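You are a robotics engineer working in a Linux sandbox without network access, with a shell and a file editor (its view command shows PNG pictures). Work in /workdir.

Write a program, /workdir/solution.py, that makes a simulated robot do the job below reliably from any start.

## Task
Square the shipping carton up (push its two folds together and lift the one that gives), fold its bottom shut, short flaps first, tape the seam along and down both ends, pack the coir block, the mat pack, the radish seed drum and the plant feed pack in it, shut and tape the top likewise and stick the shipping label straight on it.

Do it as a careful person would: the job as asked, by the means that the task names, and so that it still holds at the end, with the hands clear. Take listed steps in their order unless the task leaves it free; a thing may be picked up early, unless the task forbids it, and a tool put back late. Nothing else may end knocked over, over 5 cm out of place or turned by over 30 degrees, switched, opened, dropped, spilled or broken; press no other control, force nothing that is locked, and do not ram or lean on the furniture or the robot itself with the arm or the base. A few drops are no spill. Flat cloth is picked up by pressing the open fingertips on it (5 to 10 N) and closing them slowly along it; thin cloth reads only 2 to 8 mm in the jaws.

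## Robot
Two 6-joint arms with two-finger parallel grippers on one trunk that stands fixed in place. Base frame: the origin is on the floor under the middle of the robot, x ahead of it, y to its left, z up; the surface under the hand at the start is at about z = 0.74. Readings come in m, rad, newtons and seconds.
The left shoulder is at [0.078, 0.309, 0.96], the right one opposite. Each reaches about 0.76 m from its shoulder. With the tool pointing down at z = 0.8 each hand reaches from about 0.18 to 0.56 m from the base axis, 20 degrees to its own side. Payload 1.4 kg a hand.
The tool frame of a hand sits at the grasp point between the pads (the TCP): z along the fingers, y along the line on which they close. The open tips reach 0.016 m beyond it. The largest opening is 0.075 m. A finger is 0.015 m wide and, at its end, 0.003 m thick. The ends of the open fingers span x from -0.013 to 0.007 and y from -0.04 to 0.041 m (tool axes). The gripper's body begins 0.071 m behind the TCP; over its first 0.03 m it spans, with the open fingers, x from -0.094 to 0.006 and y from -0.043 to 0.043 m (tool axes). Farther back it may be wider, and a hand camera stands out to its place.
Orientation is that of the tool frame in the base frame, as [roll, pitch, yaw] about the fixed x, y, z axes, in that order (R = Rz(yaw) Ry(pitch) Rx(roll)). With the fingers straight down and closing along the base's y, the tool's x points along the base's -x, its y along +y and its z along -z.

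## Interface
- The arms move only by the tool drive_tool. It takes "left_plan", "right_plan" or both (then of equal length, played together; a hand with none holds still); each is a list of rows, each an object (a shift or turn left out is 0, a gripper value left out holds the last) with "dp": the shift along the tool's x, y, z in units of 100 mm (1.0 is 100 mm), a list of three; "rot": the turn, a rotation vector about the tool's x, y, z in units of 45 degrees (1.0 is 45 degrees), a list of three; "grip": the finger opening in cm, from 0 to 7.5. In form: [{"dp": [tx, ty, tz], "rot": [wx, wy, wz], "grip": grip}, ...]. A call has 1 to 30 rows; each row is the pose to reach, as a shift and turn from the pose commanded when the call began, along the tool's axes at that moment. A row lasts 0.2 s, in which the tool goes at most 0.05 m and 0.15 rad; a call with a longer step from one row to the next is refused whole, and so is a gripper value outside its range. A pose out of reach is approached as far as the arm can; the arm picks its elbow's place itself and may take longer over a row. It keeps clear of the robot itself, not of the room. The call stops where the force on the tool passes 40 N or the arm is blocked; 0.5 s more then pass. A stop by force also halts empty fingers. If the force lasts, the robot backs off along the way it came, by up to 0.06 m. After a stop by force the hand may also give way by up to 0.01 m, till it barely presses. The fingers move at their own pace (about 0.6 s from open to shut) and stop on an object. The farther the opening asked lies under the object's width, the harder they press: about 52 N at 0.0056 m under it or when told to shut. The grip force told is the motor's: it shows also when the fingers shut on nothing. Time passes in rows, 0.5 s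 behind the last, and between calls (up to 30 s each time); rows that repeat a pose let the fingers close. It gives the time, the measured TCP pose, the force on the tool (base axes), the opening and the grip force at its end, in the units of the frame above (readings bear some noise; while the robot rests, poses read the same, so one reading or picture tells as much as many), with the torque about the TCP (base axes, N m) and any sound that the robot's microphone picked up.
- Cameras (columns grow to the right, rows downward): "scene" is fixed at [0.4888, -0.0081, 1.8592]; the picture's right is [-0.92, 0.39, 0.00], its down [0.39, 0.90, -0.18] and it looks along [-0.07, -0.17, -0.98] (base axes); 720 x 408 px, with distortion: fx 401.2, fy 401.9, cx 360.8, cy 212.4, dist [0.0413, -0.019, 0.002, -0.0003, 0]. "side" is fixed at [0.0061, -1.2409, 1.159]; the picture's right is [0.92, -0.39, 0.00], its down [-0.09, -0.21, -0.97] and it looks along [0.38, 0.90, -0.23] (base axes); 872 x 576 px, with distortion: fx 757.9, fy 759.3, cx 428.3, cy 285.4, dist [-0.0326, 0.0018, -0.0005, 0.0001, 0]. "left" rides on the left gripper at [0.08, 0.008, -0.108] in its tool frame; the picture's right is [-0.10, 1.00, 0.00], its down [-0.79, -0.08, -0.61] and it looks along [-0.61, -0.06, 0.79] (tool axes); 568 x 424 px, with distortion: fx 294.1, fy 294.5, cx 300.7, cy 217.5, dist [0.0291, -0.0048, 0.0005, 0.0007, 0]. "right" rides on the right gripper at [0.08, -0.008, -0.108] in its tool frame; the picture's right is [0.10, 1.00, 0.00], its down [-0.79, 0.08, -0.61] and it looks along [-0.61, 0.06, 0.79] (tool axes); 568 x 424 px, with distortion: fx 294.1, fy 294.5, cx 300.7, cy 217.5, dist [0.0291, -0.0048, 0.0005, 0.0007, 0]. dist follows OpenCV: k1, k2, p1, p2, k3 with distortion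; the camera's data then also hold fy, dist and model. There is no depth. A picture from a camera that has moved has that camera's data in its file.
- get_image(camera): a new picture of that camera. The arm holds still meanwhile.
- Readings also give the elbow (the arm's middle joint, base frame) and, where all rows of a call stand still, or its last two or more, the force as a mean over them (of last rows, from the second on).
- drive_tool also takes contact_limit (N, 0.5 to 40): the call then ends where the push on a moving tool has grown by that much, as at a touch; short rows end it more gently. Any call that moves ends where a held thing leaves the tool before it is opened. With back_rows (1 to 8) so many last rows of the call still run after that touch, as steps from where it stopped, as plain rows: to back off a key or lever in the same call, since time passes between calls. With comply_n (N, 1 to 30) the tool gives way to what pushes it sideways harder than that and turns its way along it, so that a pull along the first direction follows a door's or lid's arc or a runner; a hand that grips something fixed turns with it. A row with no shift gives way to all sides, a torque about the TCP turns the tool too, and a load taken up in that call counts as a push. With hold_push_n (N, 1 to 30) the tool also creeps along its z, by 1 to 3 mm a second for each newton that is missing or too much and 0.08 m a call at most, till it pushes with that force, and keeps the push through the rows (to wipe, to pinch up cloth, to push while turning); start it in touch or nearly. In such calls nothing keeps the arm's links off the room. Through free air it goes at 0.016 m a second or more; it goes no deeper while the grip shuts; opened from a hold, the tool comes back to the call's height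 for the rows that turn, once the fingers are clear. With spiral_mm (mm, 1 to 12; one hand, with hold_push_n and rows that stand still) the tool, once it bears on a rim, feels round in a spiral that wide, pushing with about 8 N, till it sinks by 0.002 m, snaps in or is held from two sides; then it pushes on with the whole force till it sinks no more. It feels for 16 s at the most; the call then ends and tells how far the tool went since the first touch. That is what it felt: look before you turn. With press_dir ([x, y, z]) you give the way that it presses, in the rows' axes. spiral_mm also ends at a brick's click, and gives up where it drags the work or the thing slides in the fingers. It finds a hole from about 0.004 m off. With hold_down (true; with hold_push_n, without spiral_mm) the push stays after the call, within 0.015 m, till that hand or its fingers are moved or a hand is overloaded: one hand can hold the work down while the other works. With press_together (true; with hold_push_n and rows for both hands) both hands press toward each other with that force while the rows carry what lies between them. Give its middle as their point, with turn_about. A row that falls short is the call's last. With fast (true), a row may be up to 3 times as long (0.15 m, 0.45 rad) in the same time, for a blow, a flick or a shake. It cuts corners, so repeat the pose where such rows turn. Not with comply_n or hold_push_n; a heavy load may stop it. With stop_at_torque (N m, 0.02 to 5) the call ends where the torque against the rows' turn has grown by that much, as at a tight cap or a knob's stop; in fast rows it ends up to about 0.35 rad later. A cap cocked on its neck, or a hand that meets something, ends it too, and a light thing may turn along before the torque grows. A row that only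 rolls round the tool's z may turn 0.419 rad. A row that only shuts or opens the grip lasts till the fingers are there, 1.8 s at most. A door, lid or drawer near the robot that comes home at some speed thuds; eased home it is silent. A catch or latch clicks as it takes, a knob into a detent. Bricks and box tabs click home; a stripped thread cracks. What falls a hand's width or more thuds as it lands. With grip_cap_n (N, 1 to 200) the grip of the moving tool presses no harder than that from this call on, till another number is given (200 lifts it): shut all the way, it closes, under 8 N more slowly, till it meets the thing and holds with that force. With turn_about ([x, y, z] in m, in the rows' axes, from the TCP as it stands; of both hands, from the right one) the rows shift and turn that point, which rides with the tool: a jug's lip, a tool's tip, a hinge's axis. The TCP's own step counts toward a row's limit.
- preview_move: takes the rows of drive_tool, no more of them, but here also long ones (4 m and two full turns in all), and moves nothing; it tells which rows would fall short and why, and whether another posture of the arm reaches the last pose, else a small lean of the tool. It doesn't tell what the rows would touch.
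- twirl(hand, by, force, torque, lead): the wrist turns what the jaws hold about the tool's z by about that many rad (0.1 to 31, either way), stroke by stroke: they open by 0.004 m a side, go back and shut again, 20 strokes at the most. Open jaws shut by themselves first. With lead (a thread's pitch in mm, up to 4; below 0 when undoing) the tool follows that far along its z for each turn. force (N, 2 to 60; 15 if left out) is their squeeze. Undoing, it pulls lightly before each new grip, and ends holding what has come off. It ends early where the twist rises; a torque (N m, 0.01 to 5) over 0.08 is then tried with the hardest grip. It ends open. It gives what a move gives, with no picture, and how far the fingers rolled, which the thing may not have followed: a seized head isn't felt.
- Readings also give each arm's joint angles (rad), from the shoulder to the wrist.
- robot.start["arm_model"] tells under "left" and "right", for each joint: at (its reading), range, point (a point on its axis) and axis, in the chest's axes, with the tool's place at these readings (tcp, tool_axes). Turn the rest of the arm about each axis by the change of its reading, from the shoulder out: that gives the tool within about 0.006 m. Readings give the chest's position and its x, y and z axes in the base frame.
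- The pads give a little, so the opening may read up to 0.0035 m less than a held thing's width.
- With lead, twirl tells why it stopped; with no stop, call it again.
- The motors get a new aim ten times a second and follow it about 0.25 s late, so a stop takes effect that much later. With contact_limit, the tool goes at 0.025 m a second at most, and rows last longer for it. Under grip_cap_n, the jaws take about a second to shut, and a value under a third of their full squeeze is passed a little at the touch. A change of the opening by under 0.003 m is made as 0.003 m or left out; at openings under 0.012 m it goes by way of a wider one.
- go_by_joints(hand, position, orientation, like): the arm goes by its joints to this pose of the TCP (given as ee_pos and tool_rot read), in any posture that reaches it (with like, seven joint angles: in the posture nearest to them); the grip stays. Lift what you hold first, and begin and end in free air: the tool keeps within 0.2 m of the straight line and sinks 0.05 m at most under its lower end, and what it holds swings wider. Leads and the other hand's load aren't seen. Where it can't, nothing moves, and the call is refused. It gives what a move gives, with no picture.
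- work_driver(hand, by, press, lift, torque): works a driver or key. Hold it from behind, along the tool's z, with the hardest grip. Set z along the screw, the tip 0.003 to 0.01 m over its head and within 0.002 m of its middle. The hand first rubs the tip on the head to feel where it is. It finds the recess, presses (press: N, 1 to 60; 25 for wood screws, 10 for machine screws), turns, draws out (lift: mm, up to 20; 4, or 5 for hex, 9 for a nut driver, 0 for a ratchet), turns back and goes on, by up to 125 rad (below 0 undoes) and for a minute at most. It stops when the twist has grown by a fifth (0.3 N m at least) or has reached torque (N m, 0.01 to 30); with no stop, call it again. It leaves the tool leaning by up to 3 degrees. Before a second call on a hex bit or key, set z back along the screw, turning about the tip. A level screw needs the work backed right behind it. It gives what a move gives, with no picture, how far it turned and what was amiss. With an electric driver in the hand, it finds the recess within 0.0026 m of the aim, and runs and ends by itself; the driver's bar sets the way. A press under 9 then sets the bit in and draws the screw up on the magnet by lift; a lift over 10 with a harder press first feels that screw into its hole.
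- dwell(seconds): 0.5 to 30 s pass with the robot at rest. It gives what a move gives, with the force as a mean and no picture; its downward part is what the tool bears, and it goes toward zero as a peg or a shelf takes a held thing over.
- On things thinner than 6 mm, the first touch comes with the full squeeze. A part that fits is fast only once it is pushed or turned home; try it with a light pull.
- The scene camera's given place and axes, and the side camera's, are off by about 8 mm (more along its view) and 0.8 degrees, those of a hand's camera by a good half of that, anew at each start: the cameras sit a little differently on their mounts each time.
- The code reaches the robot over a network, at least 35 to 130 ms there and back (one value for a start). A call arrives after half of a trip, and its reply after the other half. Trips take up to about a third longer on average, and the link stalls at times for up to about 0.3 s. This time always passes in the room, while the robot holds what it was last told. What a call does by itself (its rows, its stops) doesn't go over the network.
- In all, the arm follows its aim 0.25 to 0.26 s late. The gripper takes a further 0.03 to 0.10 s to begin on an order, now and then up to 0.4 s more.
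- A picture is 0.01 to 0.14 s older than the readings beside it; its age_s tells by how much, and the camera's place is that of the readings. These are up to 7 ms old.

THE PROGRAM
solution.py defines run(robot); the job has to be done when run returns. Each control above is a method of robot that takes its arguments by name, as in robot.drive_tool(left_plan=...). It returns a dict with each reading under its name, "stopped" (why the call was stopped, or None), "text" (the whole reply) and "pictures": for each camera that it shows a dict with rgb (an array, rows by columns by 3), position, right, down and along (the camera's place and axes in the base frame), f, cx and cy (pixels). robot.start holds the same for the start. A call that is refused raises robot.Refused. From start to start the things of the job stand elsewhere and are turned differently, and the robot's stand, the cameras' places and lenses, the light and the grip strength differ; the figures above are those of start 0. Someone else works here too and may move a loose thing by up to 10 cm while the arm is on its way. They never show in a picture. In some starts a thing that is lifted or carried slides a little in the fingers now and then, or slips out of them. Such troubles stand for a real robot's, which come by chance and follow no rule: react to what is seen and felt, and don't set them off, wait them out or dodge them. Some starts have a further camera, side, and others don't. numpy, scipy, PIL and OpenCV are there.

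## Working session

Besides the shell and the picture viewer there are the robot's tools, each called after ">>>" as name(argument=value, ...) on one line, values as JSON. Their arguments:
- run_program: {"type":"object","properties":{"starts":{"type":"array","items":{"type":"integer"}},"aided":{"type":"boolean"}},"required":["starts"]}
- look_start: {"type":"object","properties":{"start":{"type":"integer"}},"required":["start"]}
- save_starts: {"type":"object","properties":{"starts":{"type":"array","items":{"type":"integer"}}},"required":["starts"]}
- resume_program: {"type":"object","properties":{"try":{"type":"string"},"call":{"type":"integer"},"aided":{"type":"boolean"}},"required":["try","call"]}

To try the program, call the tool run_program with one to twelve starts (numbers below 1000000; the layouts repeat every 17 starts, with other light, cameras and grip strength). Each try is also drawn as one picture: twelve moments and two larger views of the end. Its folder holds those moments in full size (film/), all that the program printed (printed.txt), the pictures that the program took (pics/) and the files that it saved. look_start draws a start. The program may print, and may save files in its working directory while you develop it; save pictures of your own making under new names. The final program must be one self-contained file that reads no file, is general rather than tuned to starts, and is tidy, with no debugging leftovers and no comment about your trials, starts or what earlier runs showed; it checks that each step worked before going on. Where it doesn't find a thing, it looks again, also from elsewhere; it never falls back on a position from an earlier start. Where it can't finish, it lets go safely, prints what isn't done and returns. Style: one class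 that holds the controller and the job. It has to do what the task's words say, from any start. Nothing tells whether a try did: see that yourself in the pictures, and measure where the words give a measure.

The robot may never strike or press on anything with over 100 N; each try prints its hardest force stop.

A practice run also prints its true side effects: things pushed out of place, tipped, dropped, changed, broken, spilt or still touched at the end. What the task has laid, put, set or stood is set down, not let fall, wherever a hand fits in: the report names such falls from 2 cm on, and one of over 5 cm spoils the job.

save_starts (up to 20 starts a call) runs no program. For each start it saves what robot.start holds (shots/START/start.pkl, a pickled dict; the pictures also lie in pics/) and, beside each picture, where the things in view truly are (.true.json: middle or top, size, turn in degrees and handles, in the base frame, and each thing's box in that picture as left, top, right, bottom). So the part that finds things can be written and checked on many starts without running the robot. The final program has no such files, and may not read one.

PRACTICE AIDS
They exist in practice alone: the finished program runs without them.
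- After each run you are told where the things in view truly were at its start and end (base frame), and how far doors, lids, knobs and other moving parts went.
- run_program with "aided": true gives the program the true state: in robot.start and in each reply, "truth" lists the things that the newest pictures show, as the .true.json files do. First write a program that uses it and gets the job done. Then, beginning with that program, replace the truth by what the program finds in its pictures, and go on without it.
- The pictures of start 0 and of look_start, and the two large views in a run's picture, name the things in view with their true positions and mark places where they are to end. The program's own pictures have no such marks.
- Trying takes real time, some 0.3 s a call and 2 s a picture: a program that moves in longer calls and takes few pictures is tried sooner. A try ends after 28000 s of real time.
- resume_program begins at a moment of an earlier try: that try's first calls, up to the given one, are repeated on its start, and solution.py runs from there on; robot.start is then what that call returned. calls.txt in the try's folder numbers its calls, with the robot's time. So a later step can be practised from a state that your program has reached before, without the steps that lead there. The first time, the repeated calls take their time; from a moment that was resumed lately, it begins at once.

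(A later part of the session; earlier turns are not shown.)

View /workdir/v/a.png

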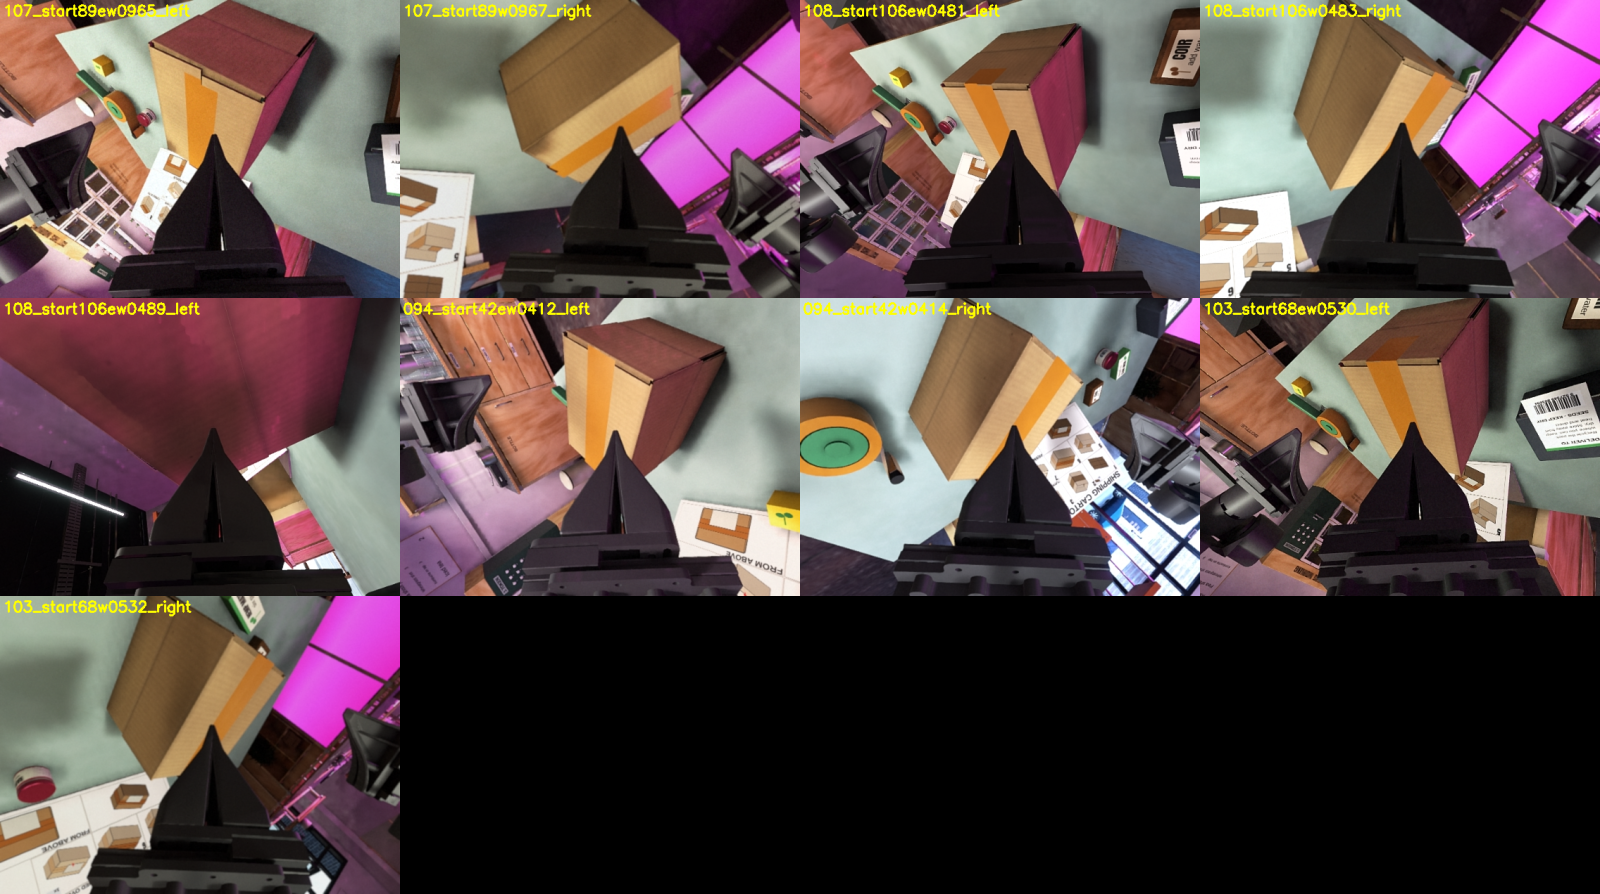

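```bash
cd /workdir && cat ends.py | head -30; grep -n "def tape_track" -A22 src/10_shapes.py
```

```text
from off import *
ims=[]
for r in sorted(glob.glob('runs/'+sys.argv[1]+'*')):
    best={}
    for f in sorted(glob.glob(r+'/view*.pk')):
        v,st=pickle.loads(zlib.decompress(open(f,'rb').read()))
        if not st['taped']: continue
        c=st['things']['carton']; T=st['T']; P=dict(zip(carton_plates(c),placed(carton_plates(c).values(),c.p,c.R)))
        E=[norm(P[w].centre-T[n]['centre']) for w in WALLS for n in [w+' wall' if w!='front' else 'shipping carton'] if n in T and T[n]['n']>=max(t['n'] for t in T.values())-3]
        if not E or max(E)>0.012: continue
        for w in SHORT:
            n=unit(P[w].centre-c.p); d=v.p-P[w].centre
            a,b=np.mgrid[-60:61,-85:86]/1000; pts=P[w].centre+a[...,None]*-c.R[:,1]+b[...,None]*c.R[:,2]; px=project(v,pts)
            vis=sample(v.open.astype(np.float32),px)[:,55:115].mean(); sc=max(unit(d)@n,0)*vis**3/norm(d)**.5
            k=(len(st['taped']),w if len(st['taped'])==1 else 'near' if n[0]<0 else 'far')
            if sc>best.get(k,(0,))[0]: best[k]=(sc,sample(v.rgb,px))
    if not best: continue
    for k in [(1,SHORT[0]),(1,SHORT[1]),(2,'near'),(2,'far')]:
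        im=best[k][1].astype(np.float32) if k in best else np.zeros((121,171,3),np.float32); im=(im*130/max(np.median(im.max(2)),1)).clip(0,255).astype(np.uint8)
        cv2.putText(im,r.split('start')[1]+' '+str(k[0])+k[1],(2,12),0,0.4,(255,255,0),1); ims.append(im)
mont(ims,8,171)
38:def tape_track(at):
39-    """The roller's way up the far wall, along the seam and down the near wall, measured from the lid's middle.
40-
41-    Gives the roller's axis, the way ahead, the way into the card and the lean of the gun's handle.
42-    """
43-    end, radius = 0.0985, 0.022
44-    bend = radius * np.pi / 2
45-    R = rot(Y, np.interp(at, (-end - bend, -end, end, end + bend), (90, 0, 0, -90)))
46-    point = radius * R[:, 2] - np.clip(at, -end, end) * X - (0.008 + max(abs(at) - end - bend, 0)) * Z
47-    return point, -R[:, 0], -R[:, 2], np.interp(at, (-0.02, end + 0.02), (-5, 45))
48-
49-
50-def solid(thing):
51-    """Boxes that fill a thing. A carton has its origin in its middle, the gun in its handle, the rest on the table."""
52-    if thing.kind == "carton":
53-        boxes = carton_plates(thing).values()
54-        if thing.angle < 5:
55-            boxes = [Box(ZERO, vec((LENGTH + WIDTH) / 2, HEIGHT / 2 + FLAP, 0.006), EYE)]
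56-    elif thing.kind == "gun":
57-        boxes = [Box(ZERO, vec(0.061, 0.011, 0.017), EYE), Box(ROLL, vec(0.05, 0.05, 0.029), EYE),
58-                 Box(vec(0.2, -0.02, 0), vec(0.048, 0.018, 0.029), rot(Z, -25))]
59-    elif thing.kind == "leaflet":
60-        boxes = [Box(vec(0.095, 0, 0.132), vec(0.163, 0.21, 0.004), rot(Y, -55)),
```

```bash
cd /workdir && export OMP_NUM_THREADS=1; cat > nw.py <<'E'
from off import *
import re
ims=[]; D=[]
for r in sorted(sum([glob.glob('runs/'+a+'_*') for a in sys.argv[1:]],[])):
    t=open(r+'/log.txt').read()
    for m in re.finditer(r'check tape (\w+).*',t):
        b=re.search(r'\n== (\d+) taping the (\w+)',t[m.end():])
        if not b: continue
        n=int(b[1]); L=[load(f) for f in views(r[5:]) if n-6<=int(f.split('view')[1][:4])<=n and 'scene' not in f]
        if len(L)<2: continue
        s=mark(r[5:]+'/..',n) if 0 else None
        st=pickle.loads(zlib.decompress(open(f'{r}/mark_{n}.pk','rb').read()))[2]; s=L[-1][0]; s.things=st['things']
        rolls=re.findall(r'roll (0\.1\d+) .*?(rip)* ?$',t[t.rfind('landed',0,m.start()):m.start()],re.M)
        pat=''.join('r' if x else '.' for _,x in rolls)
        lid=s.lid(); a,y=np.mgrid[-40:70,-65:66]/1000
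        pts=lid.p+np.dstack([-(LENGTH+CARD)/2-np.minimum(a,0),y,-np.maximum(a,0)])@lid.R.T
        v=max((v for _,v in L),key=lambda v:-unit(v.p-pts[70,65])@lid.R[:,0])
        im=sample(v.rgb,project(v,pts)).astype(np.float32); D.append((r,b[2],m[1],pat,im.copy(),-unit(v.p-pts[70,65])@lid.R[:,0]))
        im[40:]*=150/max(np.median(im[44:].max(2)),1); im=im.clip(0,255).astype(np.uint8)
        cv2.putText(im,r.split('start')[1]+b[2][0]+' '+m[1][0]+' '+pat,(2,12),0,0.4,(0,0,255),1); ims.append(im)
pickle.dump(D,open('/tmp/nw.pk','wb'))
mont(ims,12,131)
E
python3 nw.py 103 106 107 108
```

```text
(no output)
```

View /workdir/v/a.png

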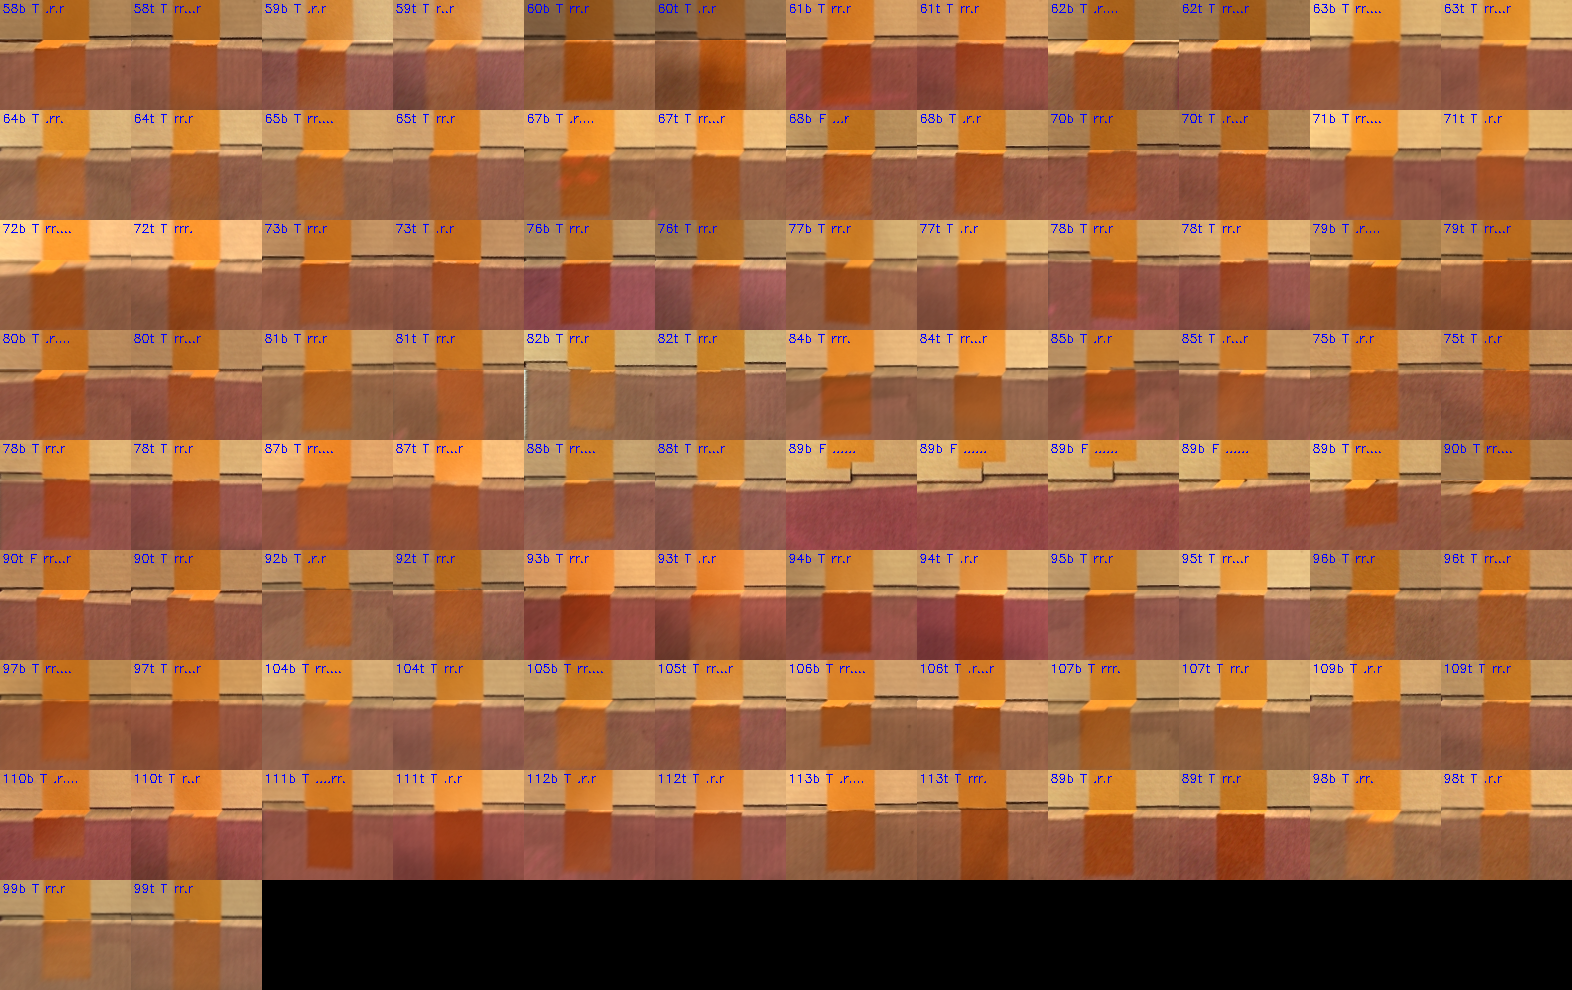

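```bash
cd /workdir && ls && wc -l src/*.py
```

```text
L
Q
S
__pycache__
a.py
all21
b.py
base.py
bx
c.py
col.py
ctl.py
det.py
dev.py
dry.py
drycls.py
e107.py
e108.py
ed.py
ends.py
feas.py
fin
ge.py
j1.py
j2.py
j3.py
j4.py
j5.py
j_crush.py
last
lf.py
lib.py
mk
mont.py
new.py
nw.py
off.py
old
pics
pk.py
rs
runs
scenes.pk
shots
show
solution.py
src
st.py
st_gun.py
st_t1.py
start0
stop.py
t1.py
t2.py
t5.py
tl
tl.py
v
viz.py
x1.py
   218 src/00_geometry.py
    85 src/10_shapes.py
   135 src/20_vision.py
   164 src/25_looks.py
   357 src/30_control.py
   122 src/40_look.py
   221 src/50_find.py
   305 src/60_carton.py
   201 src/70_tape.py
   224 src/75_goods.py
    97 src/78_label.py
   188 src/80_job.py
     4 src/90_run.py
  2321 total
```

```bash
cd /workdir && cat src/70_tape.py
```

```text
    # ------------------------------------------------------------ taping

    def take_gun(self, grasp, skew=0):
        def way_to(gun):
            return Way(gun.p + gun.R @ grasp.p, gun.R @ rot(Z, skew) @ grasp.R)

        self.travel(right=self.raised("right", way_to(self.things["gun"])._replace(grip=0.06), 0.06))
        gun = self.confirm("gun", "right")
        self.move(0.06, right=way_to(gun))
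        self.grasp("right", "gun", grasp, 0.022)
        self.gun_home = self.gun_home or gun
        self.bear_gun(grasp)
        self.move(0.08, right=self.raised("right", way_to(gun), 0.05))

    def bear_gun(self, grasp):
        arm = self.arms["right"]
        arm.held = np.c_[(GUN_BALLS[:, :3] - grasp.p) @ grasp.R, GUN_BALLS[:, 3]]
        arm.weight, arm.weight_at, arm.contact = 4.6, (vec(0.11, 0.015, 0) - grasp.p) @ grasp.R, (ROLLER - grasp.p) @ grasp.R

    def plain_grasp(self, place):
        """A grasp of the gun's handle that serves where it lies and at a place. Closing askew, the pads turn the gun square."""
        gun = self.things["gun"]
        tilt, flip, skew, along = grid(range(-20, 66, 5), (0, 180), range(-30, 31, 10), (0.015, -0.02))
        holds, turns = leaning(flip, tilt, flip), np.stack([gun.R @ rot(Z, skew), [place.R] * len(skew)], 1)
        p = vec(gun.p, place.p) + along[:, None, None] * vec(gun.R[:, 0], place.R[:, 0])
        best = self.rate("right", p, turns @ holds[:, None], 0.06, (tilt / 50) ** 2 + np.abs(skew) / 5 + 3 * (along < 0) + flip / 90,
                         ("table",), ("gun", "arm", *GOODS), [solid(gun)[1:], solid(place)[1:]], 0.012, 0.2)[0]
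        return changed(best, place=place, hold=Way(along[best.index] * X, holds[best.index]), skew=skew[best.index])

    def plan_parking(self):
        """A place for the gun, clear of the work, where the hand can take it from the roller's side. It may lie there already.

        While the carton lies and needs much room, a place farther off will do for the time being.
        """
        gun = self.things["gun"]
        self.zones.pop("gun", None)
        x, y, yaw = grid(np.arange(0.1, 0.7, 0.02), np.arange(-0.8, -0.2, 0.02), range(-40, 120, 10))
        spots, turns = np.vstack([gun.p, np.c_[x, y, 0 * x + gun.p[2]]]), np.vstack([[gun.R], rot(Z, yaw)])

        def plan(choice):
            grasp, some = choice
            q, room = true_inverse(spots[some] + turns[some] @ grasp.p, turns[some] @ grasp.R, "right", self.arms["right"].error)
            keep = np.flatnonzero((room > 0.06) & (q[:, 5] > -0.5))
            p, R = spots[keep], turns[keep]
            centres = p[:, None] + GUN_BALLS[:, :3] @ np.swapaxes(R, 1, 2)
            gap = np.min([self.free_room(centres, ("gun", *GOODS)), self.zone_gap(centres), self.zone_gap(centres - 0.02 * Z)], 0)
            gap = (gap - GUN_BALLS[:, 3]).min(1)
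            crowd = sum((norm(centres - self.things[name].p) < 0.1).any(1) for name in GOODS if name in self.things)
            moves = 4 * (keep > 0) + 5.5 * (grasp is not WORKING_GRASP) + 3 * norm(p - gun.p + 0.1 * (R - gun.R)[..., 0])
            best = self.rate("right", (p + R @ grasp.p)[:, None], (R @ grasp.R)[:, None], 0.06,
                             6 * np.maximum(1 - gap / 0.025, 0) ** 2 + 0.3 * crowd + moves, ("table",), ("gun", "carton", "arm", *GOODS))[0]
            log('   park', grasp is WORKING_GRASP, keep[best.index] > 0, p[best.index], heading(R[best.index, :, 0]), gap[best.index], best.cost, best.room, best.gap)
            return changed(best, place=changed(gun, p=p[best.index], R=R[best.index]) if keep[best.index] else gun)

        choices = [(WORKING_GRASP, slice(1)), (WORKING_GRASP, slice(None)), (Way(0.015 * X, leaning(0, 40, 0)), slice(None))]
        place = cheapest(plan, choices[:2 + ("squaring" in self.zones)], 5).place
        self.zones["gun"] = Record(boxes=solid(place), balls=vec(*[(*at.p + 0.03 * at.R[:, 0], 0.04) for at in (gun, place)]))
        return place

    def shift_gun(self, place):
        """Lays the gun down at a place or, if no one grasp will do for that, as nearly so as one will."""
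        gun = self.things["gun"]
        stops = [changed(place, p=place.p + part * (gun.p - place.p), R=rot(Z, turn) @ place.R)
                 for turn, part in product(sorted(range(-165, 181, 15), key=abs), (0, 0.3, 0.6))]
        stops = [stop for stop in stops if min(self.free_room(stop.p + GUN_BALLS[:, :3] @ stop.R.T, ("gun",)) - GUN_BALLS[:, 3]) > 0.012]
        best = cheapest(self.plain_grasp, [place] + stops, 12)
        log('   shift gun', best.place is place, best.place.p, heading(best.place.R[:, 0]), best.hold.R[:, 2], best.skew, best.cost, best.room, best.gap)
        self.take_gun(best.hold, best.skew)
        self.put_down("right", best.place)

    def gun_at(self, point, lean, push=ZERO):
        """The hand's pose that has the roller's axis at a point in the lid's axes and the handle leaning ahead."""
        lid = self.lid()
        R = lid.R @ rot(Y, -lean) @ np.column_stack([-Z, X, -Y]) @ WORKING_GRASP.R
        return Way(lid.at(*point) - self.roller_arm(R, lid.R @ push), R, None, lid.R @ push)

    def guide_gun(self, speed, *ways):
        """Moves the gun, while the left hand holds the carton down and pushes it back against the roller."""
        hold = self.aim("left")
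        self.move(speed, right=list(ways), left=[hold._replace(push=vec(*-0.45 * way.push[:2], hold.push[2])) for way in ways])

    def roller_arm(self, R, push):
        """From the tool to the roller. The gun yields in the fingers as it pushes."""
        arm = R @ self.arms["right"].contact
        return arm - np.cross(np.cross(arm, push), arm) / GRASP_STIFFNESS

    def roller(self):
        lid, pose = self.lid(), self.pose("right")
        return (pose.p + self.roller_arm(pose.R, self.arms["right"].push) - lid.p) @ lid.R

    def correct_roller(self, error):
        """Notes that the roller lies so far, in the lid's axes, from where the grasp should have put it."""
        self.arms["right"].contact = self.arms["right"].contact + self.lid().R @ error @ self.pose("right").R

    def sight_roller(self):
        """Shows the roller to the left hand's camera, which looks along the seam, to learn where it truly is."""
        if self.rehearsal:
            return
        empty, lid = self.look("left"), self.lid()
        self.travel(right=self.gun_at((0.145, 0, 0.06), 12))
        self.settle("right")
        change = np.subtract(*(tints(cv2.GaussianBlur(view.rgb, (3, 3), 0.8)) for view in (self.look("left"), empty)))
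        y, z = np.mgrid[-60:61, -50:26] / 1000
        pixels = project(empty, lid.p + (self.roller() + np.dstack([0 * y, y, z])) @ lid.R.T)
        roller = np.pad(np.ones((51, 10)), ((8, 8), (9, 0)))
        new = sample(np.minimum(norm(change * np.float32((0.8, 2, 2))), 1) * empty.open, pixels)
        score = cv2.filter2D(new, -1, roller / roller.sum() - (1 - roller) / (1 - roller).sum())
        error = vec(0, y.flat[score.argmax()], z.flat[score.argmax()] + ROLLER_RADIUS)
        log('   check roller', error, score.max())
        if score.max() < 0.3 or norm(error) > 0.035:
            raise Trouble("the roller is not where it should be")
        self.correct_roller(error)

    def roller_miss(self, at, trust=0.004):
        """How far the pressing roller is from a point of its track. It rests on the card, so a miss in that way is an error of the readings."""
        point, _, inward, _ = tape_track(at)
        if not self.rehearsal:
            self.correct_roller(np.clip((point - self.roller()) @ inward, -trust, trust) * inward)
        miss = point - self.roller()
        if abs(miss @ inward) > 0.015:
            raise Trouble("the roller has left its track")
        return miss - (miss @ inward) * inward

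    def land_roller(self, start, at):
        """Lifts the roller and sets it down lightly elsewhere on its track. Pressed round a corner, the soft arm would jump off."""
        point, _, inward, lean = tape_track(at)
        self.guide_gun(0.06, *[self.gun_at(p - 0.011 * way, leans) for p, _, way, leans in map(tape_track, np.linspace(start, at, 6))])
        for _ in range(3):
            miss = point - self.roller()
            log('   hover', miss)
            if norm(miss - (miss @ inward) * inward) < 0.004:
                break
            self.settle("right")
        self.guide_gun(0.04, self.gun_at(point + 0.008 * inward, lean, 1.8 * inward))
        log('   landed', self.roller())
        self.roller_miss(at, 0.01)

    def roll_tape(self, at, until):
        """Presses the roller along a straight part of its track; harder, if the tape is not heard to unroll. Tells all that was heard."""
        def press(target):
            nonlocal extra
            point, ahead, inward, lean = tape_track(target)
            self.guide_gun(0.05, self.gun_at(point, lean, (target > at) * 0.7 * ahead + (self.tape_force - 1.5 * inward[2]) * inward + extra))
            miss = self.roller_miss(target)
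            extra = np.clip(extra + vec(35, 70, 70) * miss, -4, 4)
            log('   roll', target, self.roller(), extra.round(1), mm((self.arms['right'].contact @ WORKING_GRASP.R.T + WORKING_GRASP.p - ROLLER)), self.heard)
            return target - max(0, miss @ ahead - 0.004)

        extra, laid, heard, self.heard = ZERO, at, "", ""
        press(at)
        for _ in range(16):
            heard, self.heard = heard + self.heard, ""
            at = press(min(at + np.clip((until - at) / 2, 0.014, 0.024), until))
            if "rip" in self.heard or self.tape_force > 9 or self.rehearsal:
                laid = at
            if at > laid + 0.021:
                self.tape_force, at = self.tape_force + 1, press(laid)
            elif at > until - 0.003:
                return heard + self.heard
        raise Trouble("the tape gun does not move on")

    def lift_off(self, hand, height=0.03):
        aim = self.aim(hand)
        self.move(0.06, **{hand: [Way(aim.p, aim.R), Way(aim.p + height * Z, aim.R)]})

    def tape_seam(self):
        """Lays a strip up the far wall, along the seam and down the near wall, and cuts it by leaning the gun back.

        Tells whether the strip was heard to unroll without tearing on the way.
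        """
        lid = self.lid()
        R = leaning(lid.yaw - 90, 45, lid.yaw + 90)
        ways = [by_tip(lid.at(0, 0.058, 0.03), R, 0.07), by_tip(lid.at(0, 0.058, 0.004), R, 0.07, -20 * Z)]
        above, aside = map(self.easer("left", ways, range(-20, 21, 5), range(-10, 41, 10)), ways)
        self.move(0.08, right=self.gun_at((0.1, 0, 0.04), 0))
        self.land_roller(-0.085, -0.085)
        self.land_roller(-0.085, -0.172)
        heard = [self.roll_tape(-0.172, -0.136).replace("snap", "", 1)]
        self.land_roller(-0.136, -0.091)
        heard.append(self.roll_tape(-0.091, -0.04))
        self.lift_off("left", 0.02)
        self.travel(left=above)
        self.move(0.05, left=aside)
        heard.append(self.roll_tape(-0.04, 0.091))
        self.land_roller(0.091, 0.143)
        heard.append(self.roll_tape(0.145, 0.161) or self.roll_tape(0.145, 0.171))
        for last in (0.171, 0.181):
            if self.roll_tape(last - 0.01, last):
                break
        whole = all("rip" in sounds and "snap" not in sounds for sounds in heard)
        end, self.heard = tape_track(last)[0], ""
        for lean in (38, 30, 22, 14, 5, -5):
            blade = max(0, 0.023 * cos(lean) - 0.012 * sin(lean) - ROLLER_RADIUS)
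            self.guide_gun(0.05, self.gun_at(end - blade * X, lean, 3 * X - Z))
            if self.rehearsal or "snap" in self.heard:
                break
        self.move(0.06, right=[self.gun_at(point, lean) for point in (end, end - 0.03 * X, (-0.15, 0, 0.05))])
        self.lift_off("left")
        log('   check tape', whole, lean, self.tape_force, *heard)
        return whole
```

```bash
cd /workdir && cat src/78_label.py
```

```text
    # ------------------------------------------------------------ the label

    @staticmethod
    def peel_poses(middle, R, bend, azimuth, flip):
        """Tool poses that pinch the end of a flat label, bent up by bend, and peel it off."""
        bend, azimuth, flip = (np.reshape(a, (-1, 1)) for a in (bend, azimuth, flip))
        chord = (bend + 10 * cos(bend)) * vec(0.03, 0.19, 0.4, 0.7, 1, 1)
        span = LABEL[0] - vec(0.013, 0.015, 0.015, 0.014, 0.013, 0.013)
        tip = np.stack([LABEL[0] / 2 - span * cos(chord), -np.clip(azimuth / 1600, -0.025, 0.025) + 0 * chord,
                        span * sin(chord) + vec(0, 0, 0, 0, 0, 0.04)], -1)
        tool = R @ rot(Y, bend + 0 * chord) @ rot(Z, azimuth) @ np.column_stack([Y, Z, X]) @ rot(Z, flip)
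        return middle + tip @ R.T - tool @ TIP, tool

    def label_plans(self, place):
        """Grasps that serve both at the feeder and on the carton. The fingers come from above or along their own line."""
        feeder, lid, (bend, back) = self.things["feeder"], self.lid(), grid(range(20, 66, 5), (0.015, 0))
        for hand, azimuth, flip in product(SIDE, range(-70, 71, 10), (0, 180)):
            cost = ((bend - 35) / 25) ** 2 + (azimuth / 60) ** 2 - back / 0.03
            p, R = self.peel_poses(feeder.p + feeder.R @ vec(-0.026, 0, FEEDER[2]), feeder.R, bend, azimuth, flip)
            above = p[:, 0] + np.where(back[:, None], 0.035 * Z - back[:, None] * feeder.R[:, 0], -0.04 * R[:, 0, :, 2])
            with suppress(Trouble):
                take = self.rate(hand, np.hstack([above[:, None], p]), np.hstack([R[:, :1], R]), 0.055, cost, ("feeder",), ("arm",))[0]
                put = self.rate(hand, *self.peel_poses(place + 0.01 * lid.R[:, 0], lid.R, bend, azimuth, flip), 0.02, cost, ("carton",), ("arm",))[0]
                yield Record(cost=take.cost + put.cost, gap=take.gap, hand=hand, place=place, take=take.ways, put=put.ways,
                             opening=min(0.04 / sin(bend[take.index]), 0.065) if back[take.index] else 0.025 + 0.026 * sin(bend[take.index]))

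    def press_pose(self, hand, points):
        """Poses of two fingertips that press on points of the lid."""
        way, tilt, flip = (a[:, None] for a in grid(range(-120, 121, 15), range(0, 61, 10), (0, 180)))
        R = self.lid().R @ leaning(way, tilt + np.zeros(len(points)), way + flip)
        return self.rate(hand, points + 0.003 * Z - R @ TIP, R, 0.036, (sin(way) ** 2 + (tilt / 40) ** 2)[:, 0], ("carton",))[0].ways

    def nudge_feeder(self):
        """Pushes the feeder a little outward, by the straight edges of the open fingers, to make room for the hand."""
        self.hunt("feeder")
        feeder = self.things["feeder"]
        hand, out = self.nearer_hand(feeder.p), feeder.R[:, 1] * np.sign(feeder.R[:, 1] @ feeder.p)
        above, beside, touch = (by_tip(feeder.p - away * out + height * Z, leaning(heading(out), 10, heading(-out)), 0.075)
                                for away, height in ((0.087, 0.1), (0.082, 0.025), (0.067, 0.025)))
        self.travel(**{hand: above})
        self.move(0.05, **{hand: [beside, touch]})
        self.nudged, self.missed = True, "feeder"
        for force in np.arange(0, 26, 1.3):
            self.move(0.03, **{hand: touch._replace(p=touch.p + 0.03 * out, push=force * out)})
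            if (self.pose(hand).p - touch.p) @ out > 0.033:
                break
        self.move(0.05, **{hand: [touch, above]})

    def stick_label(self):
        plans = sorted(self.label_plans(self.lid().at(0, 0.02, CARD / 2)), key=lambda plan: plan.cost)
        if not self.nudged and not any(plan.gap > 0.003 for plan in plans):
            return self.nudge_feeder()
        best = cheapest(lambda plan: self.rehearse(Packer.lay_label, plan, plan.cost), plans[self.tries["sticking the label on"] // 3:][:8])
        log('   label', best.choice.hand, best.choice.cost, best.cost, best.room, best.gap, best.apart, best.choice.opening, best.why)
        self.lay_label(best.choice)

    def lay_label(self, plan):
        """One hand peels the label off and rolls it onto the carton; the other holds it there and presses it on."""
        lid, feeder, place = self.lid(), self.things["feeder"], plan.place
        hand, other, (above, first, second, *peel) = plan.hand, OTHER[plan.hand], plan.take
        self.stow(other)
        self.travel(**{hand: above._replace(grip=plan.opening)})
        self.confirm("feeder", hand)
        self.move(0.04, **{hand: first})
        self.settle(hand)
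        self.set_grip(hand, 0.68 * plan.opening)
        self.move(0.04, **{hand: second._replace(grip=0.012)})
        self.set_grip(hand, 0)
        self.move(0.04, **{hand: peel})
        self.peeled = True
        loose = feeder.p + feeder.R @ vec(0.02, 0, FEEDER[2] + 0.06)
        self.arms[hand].held = np.r_[(loose - peel[-1].p) @ peel[-1].R, 0.045][None]
        self.travel(**{hand: plan.put[-1]})
        self.settle(hand)
        self.move(0.03, **{hand: plan.put[-2:0:-1]})
        self.arms[hand].held = np.zeros((0, 4))
        above, way = self.press_pose(other, place + 0.03 * lid.R[:, 0] + vec(0.03, 0)[:, None] * Z)
        self.travel(**{other: above._replace(grip=0.036)})
        self.move(0.05, **{other: [way, way._replace(push=-10 * Z)]})
        self.set_grip(hand, 0.015)
        self.shift(hand, -0.04 * lid.R[:, 0], 0.03)
        self.stow(hand)
        self.lift_off(other, 0.015)
        dabs = self.press_pose(other, place + np.linspace(0.05, -0.05, 9)[:, None] * lid.R[:, 0])
        self.travel(**{other: dabs[0]._replace(p=dabs[0].p + 0.015 * Z)})
        self.move(0.07, **{other: [Way(way.p + up * Z, way.R, None, -force * Z) for way in dabs
                                   for up, force in ((0.01, 0), (0, 0), (0, 9), (0, 0), (0.01, 0))]})
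        self.lift_off(other)

    def find_label(self, views):
        """The label, if it lies on the lid."""
        lid = self.lid()
        found = search(views, [("white", rim(*LABEL - 0.006, 0)), ("-white", rim(*LABEL + 0.01, 0))], lid.p[2] + CARD / 2,
                       lambda p: norm(p - lid.p) < 0.08)
        log('   check label', found.score, found.score and ((found.p - lid.p) @ lid.R).round(3), found.score and wrap(heading(found.R[:, 0]) - lid.yaw, 180))
        return found if found.score > 0.76 else None
```

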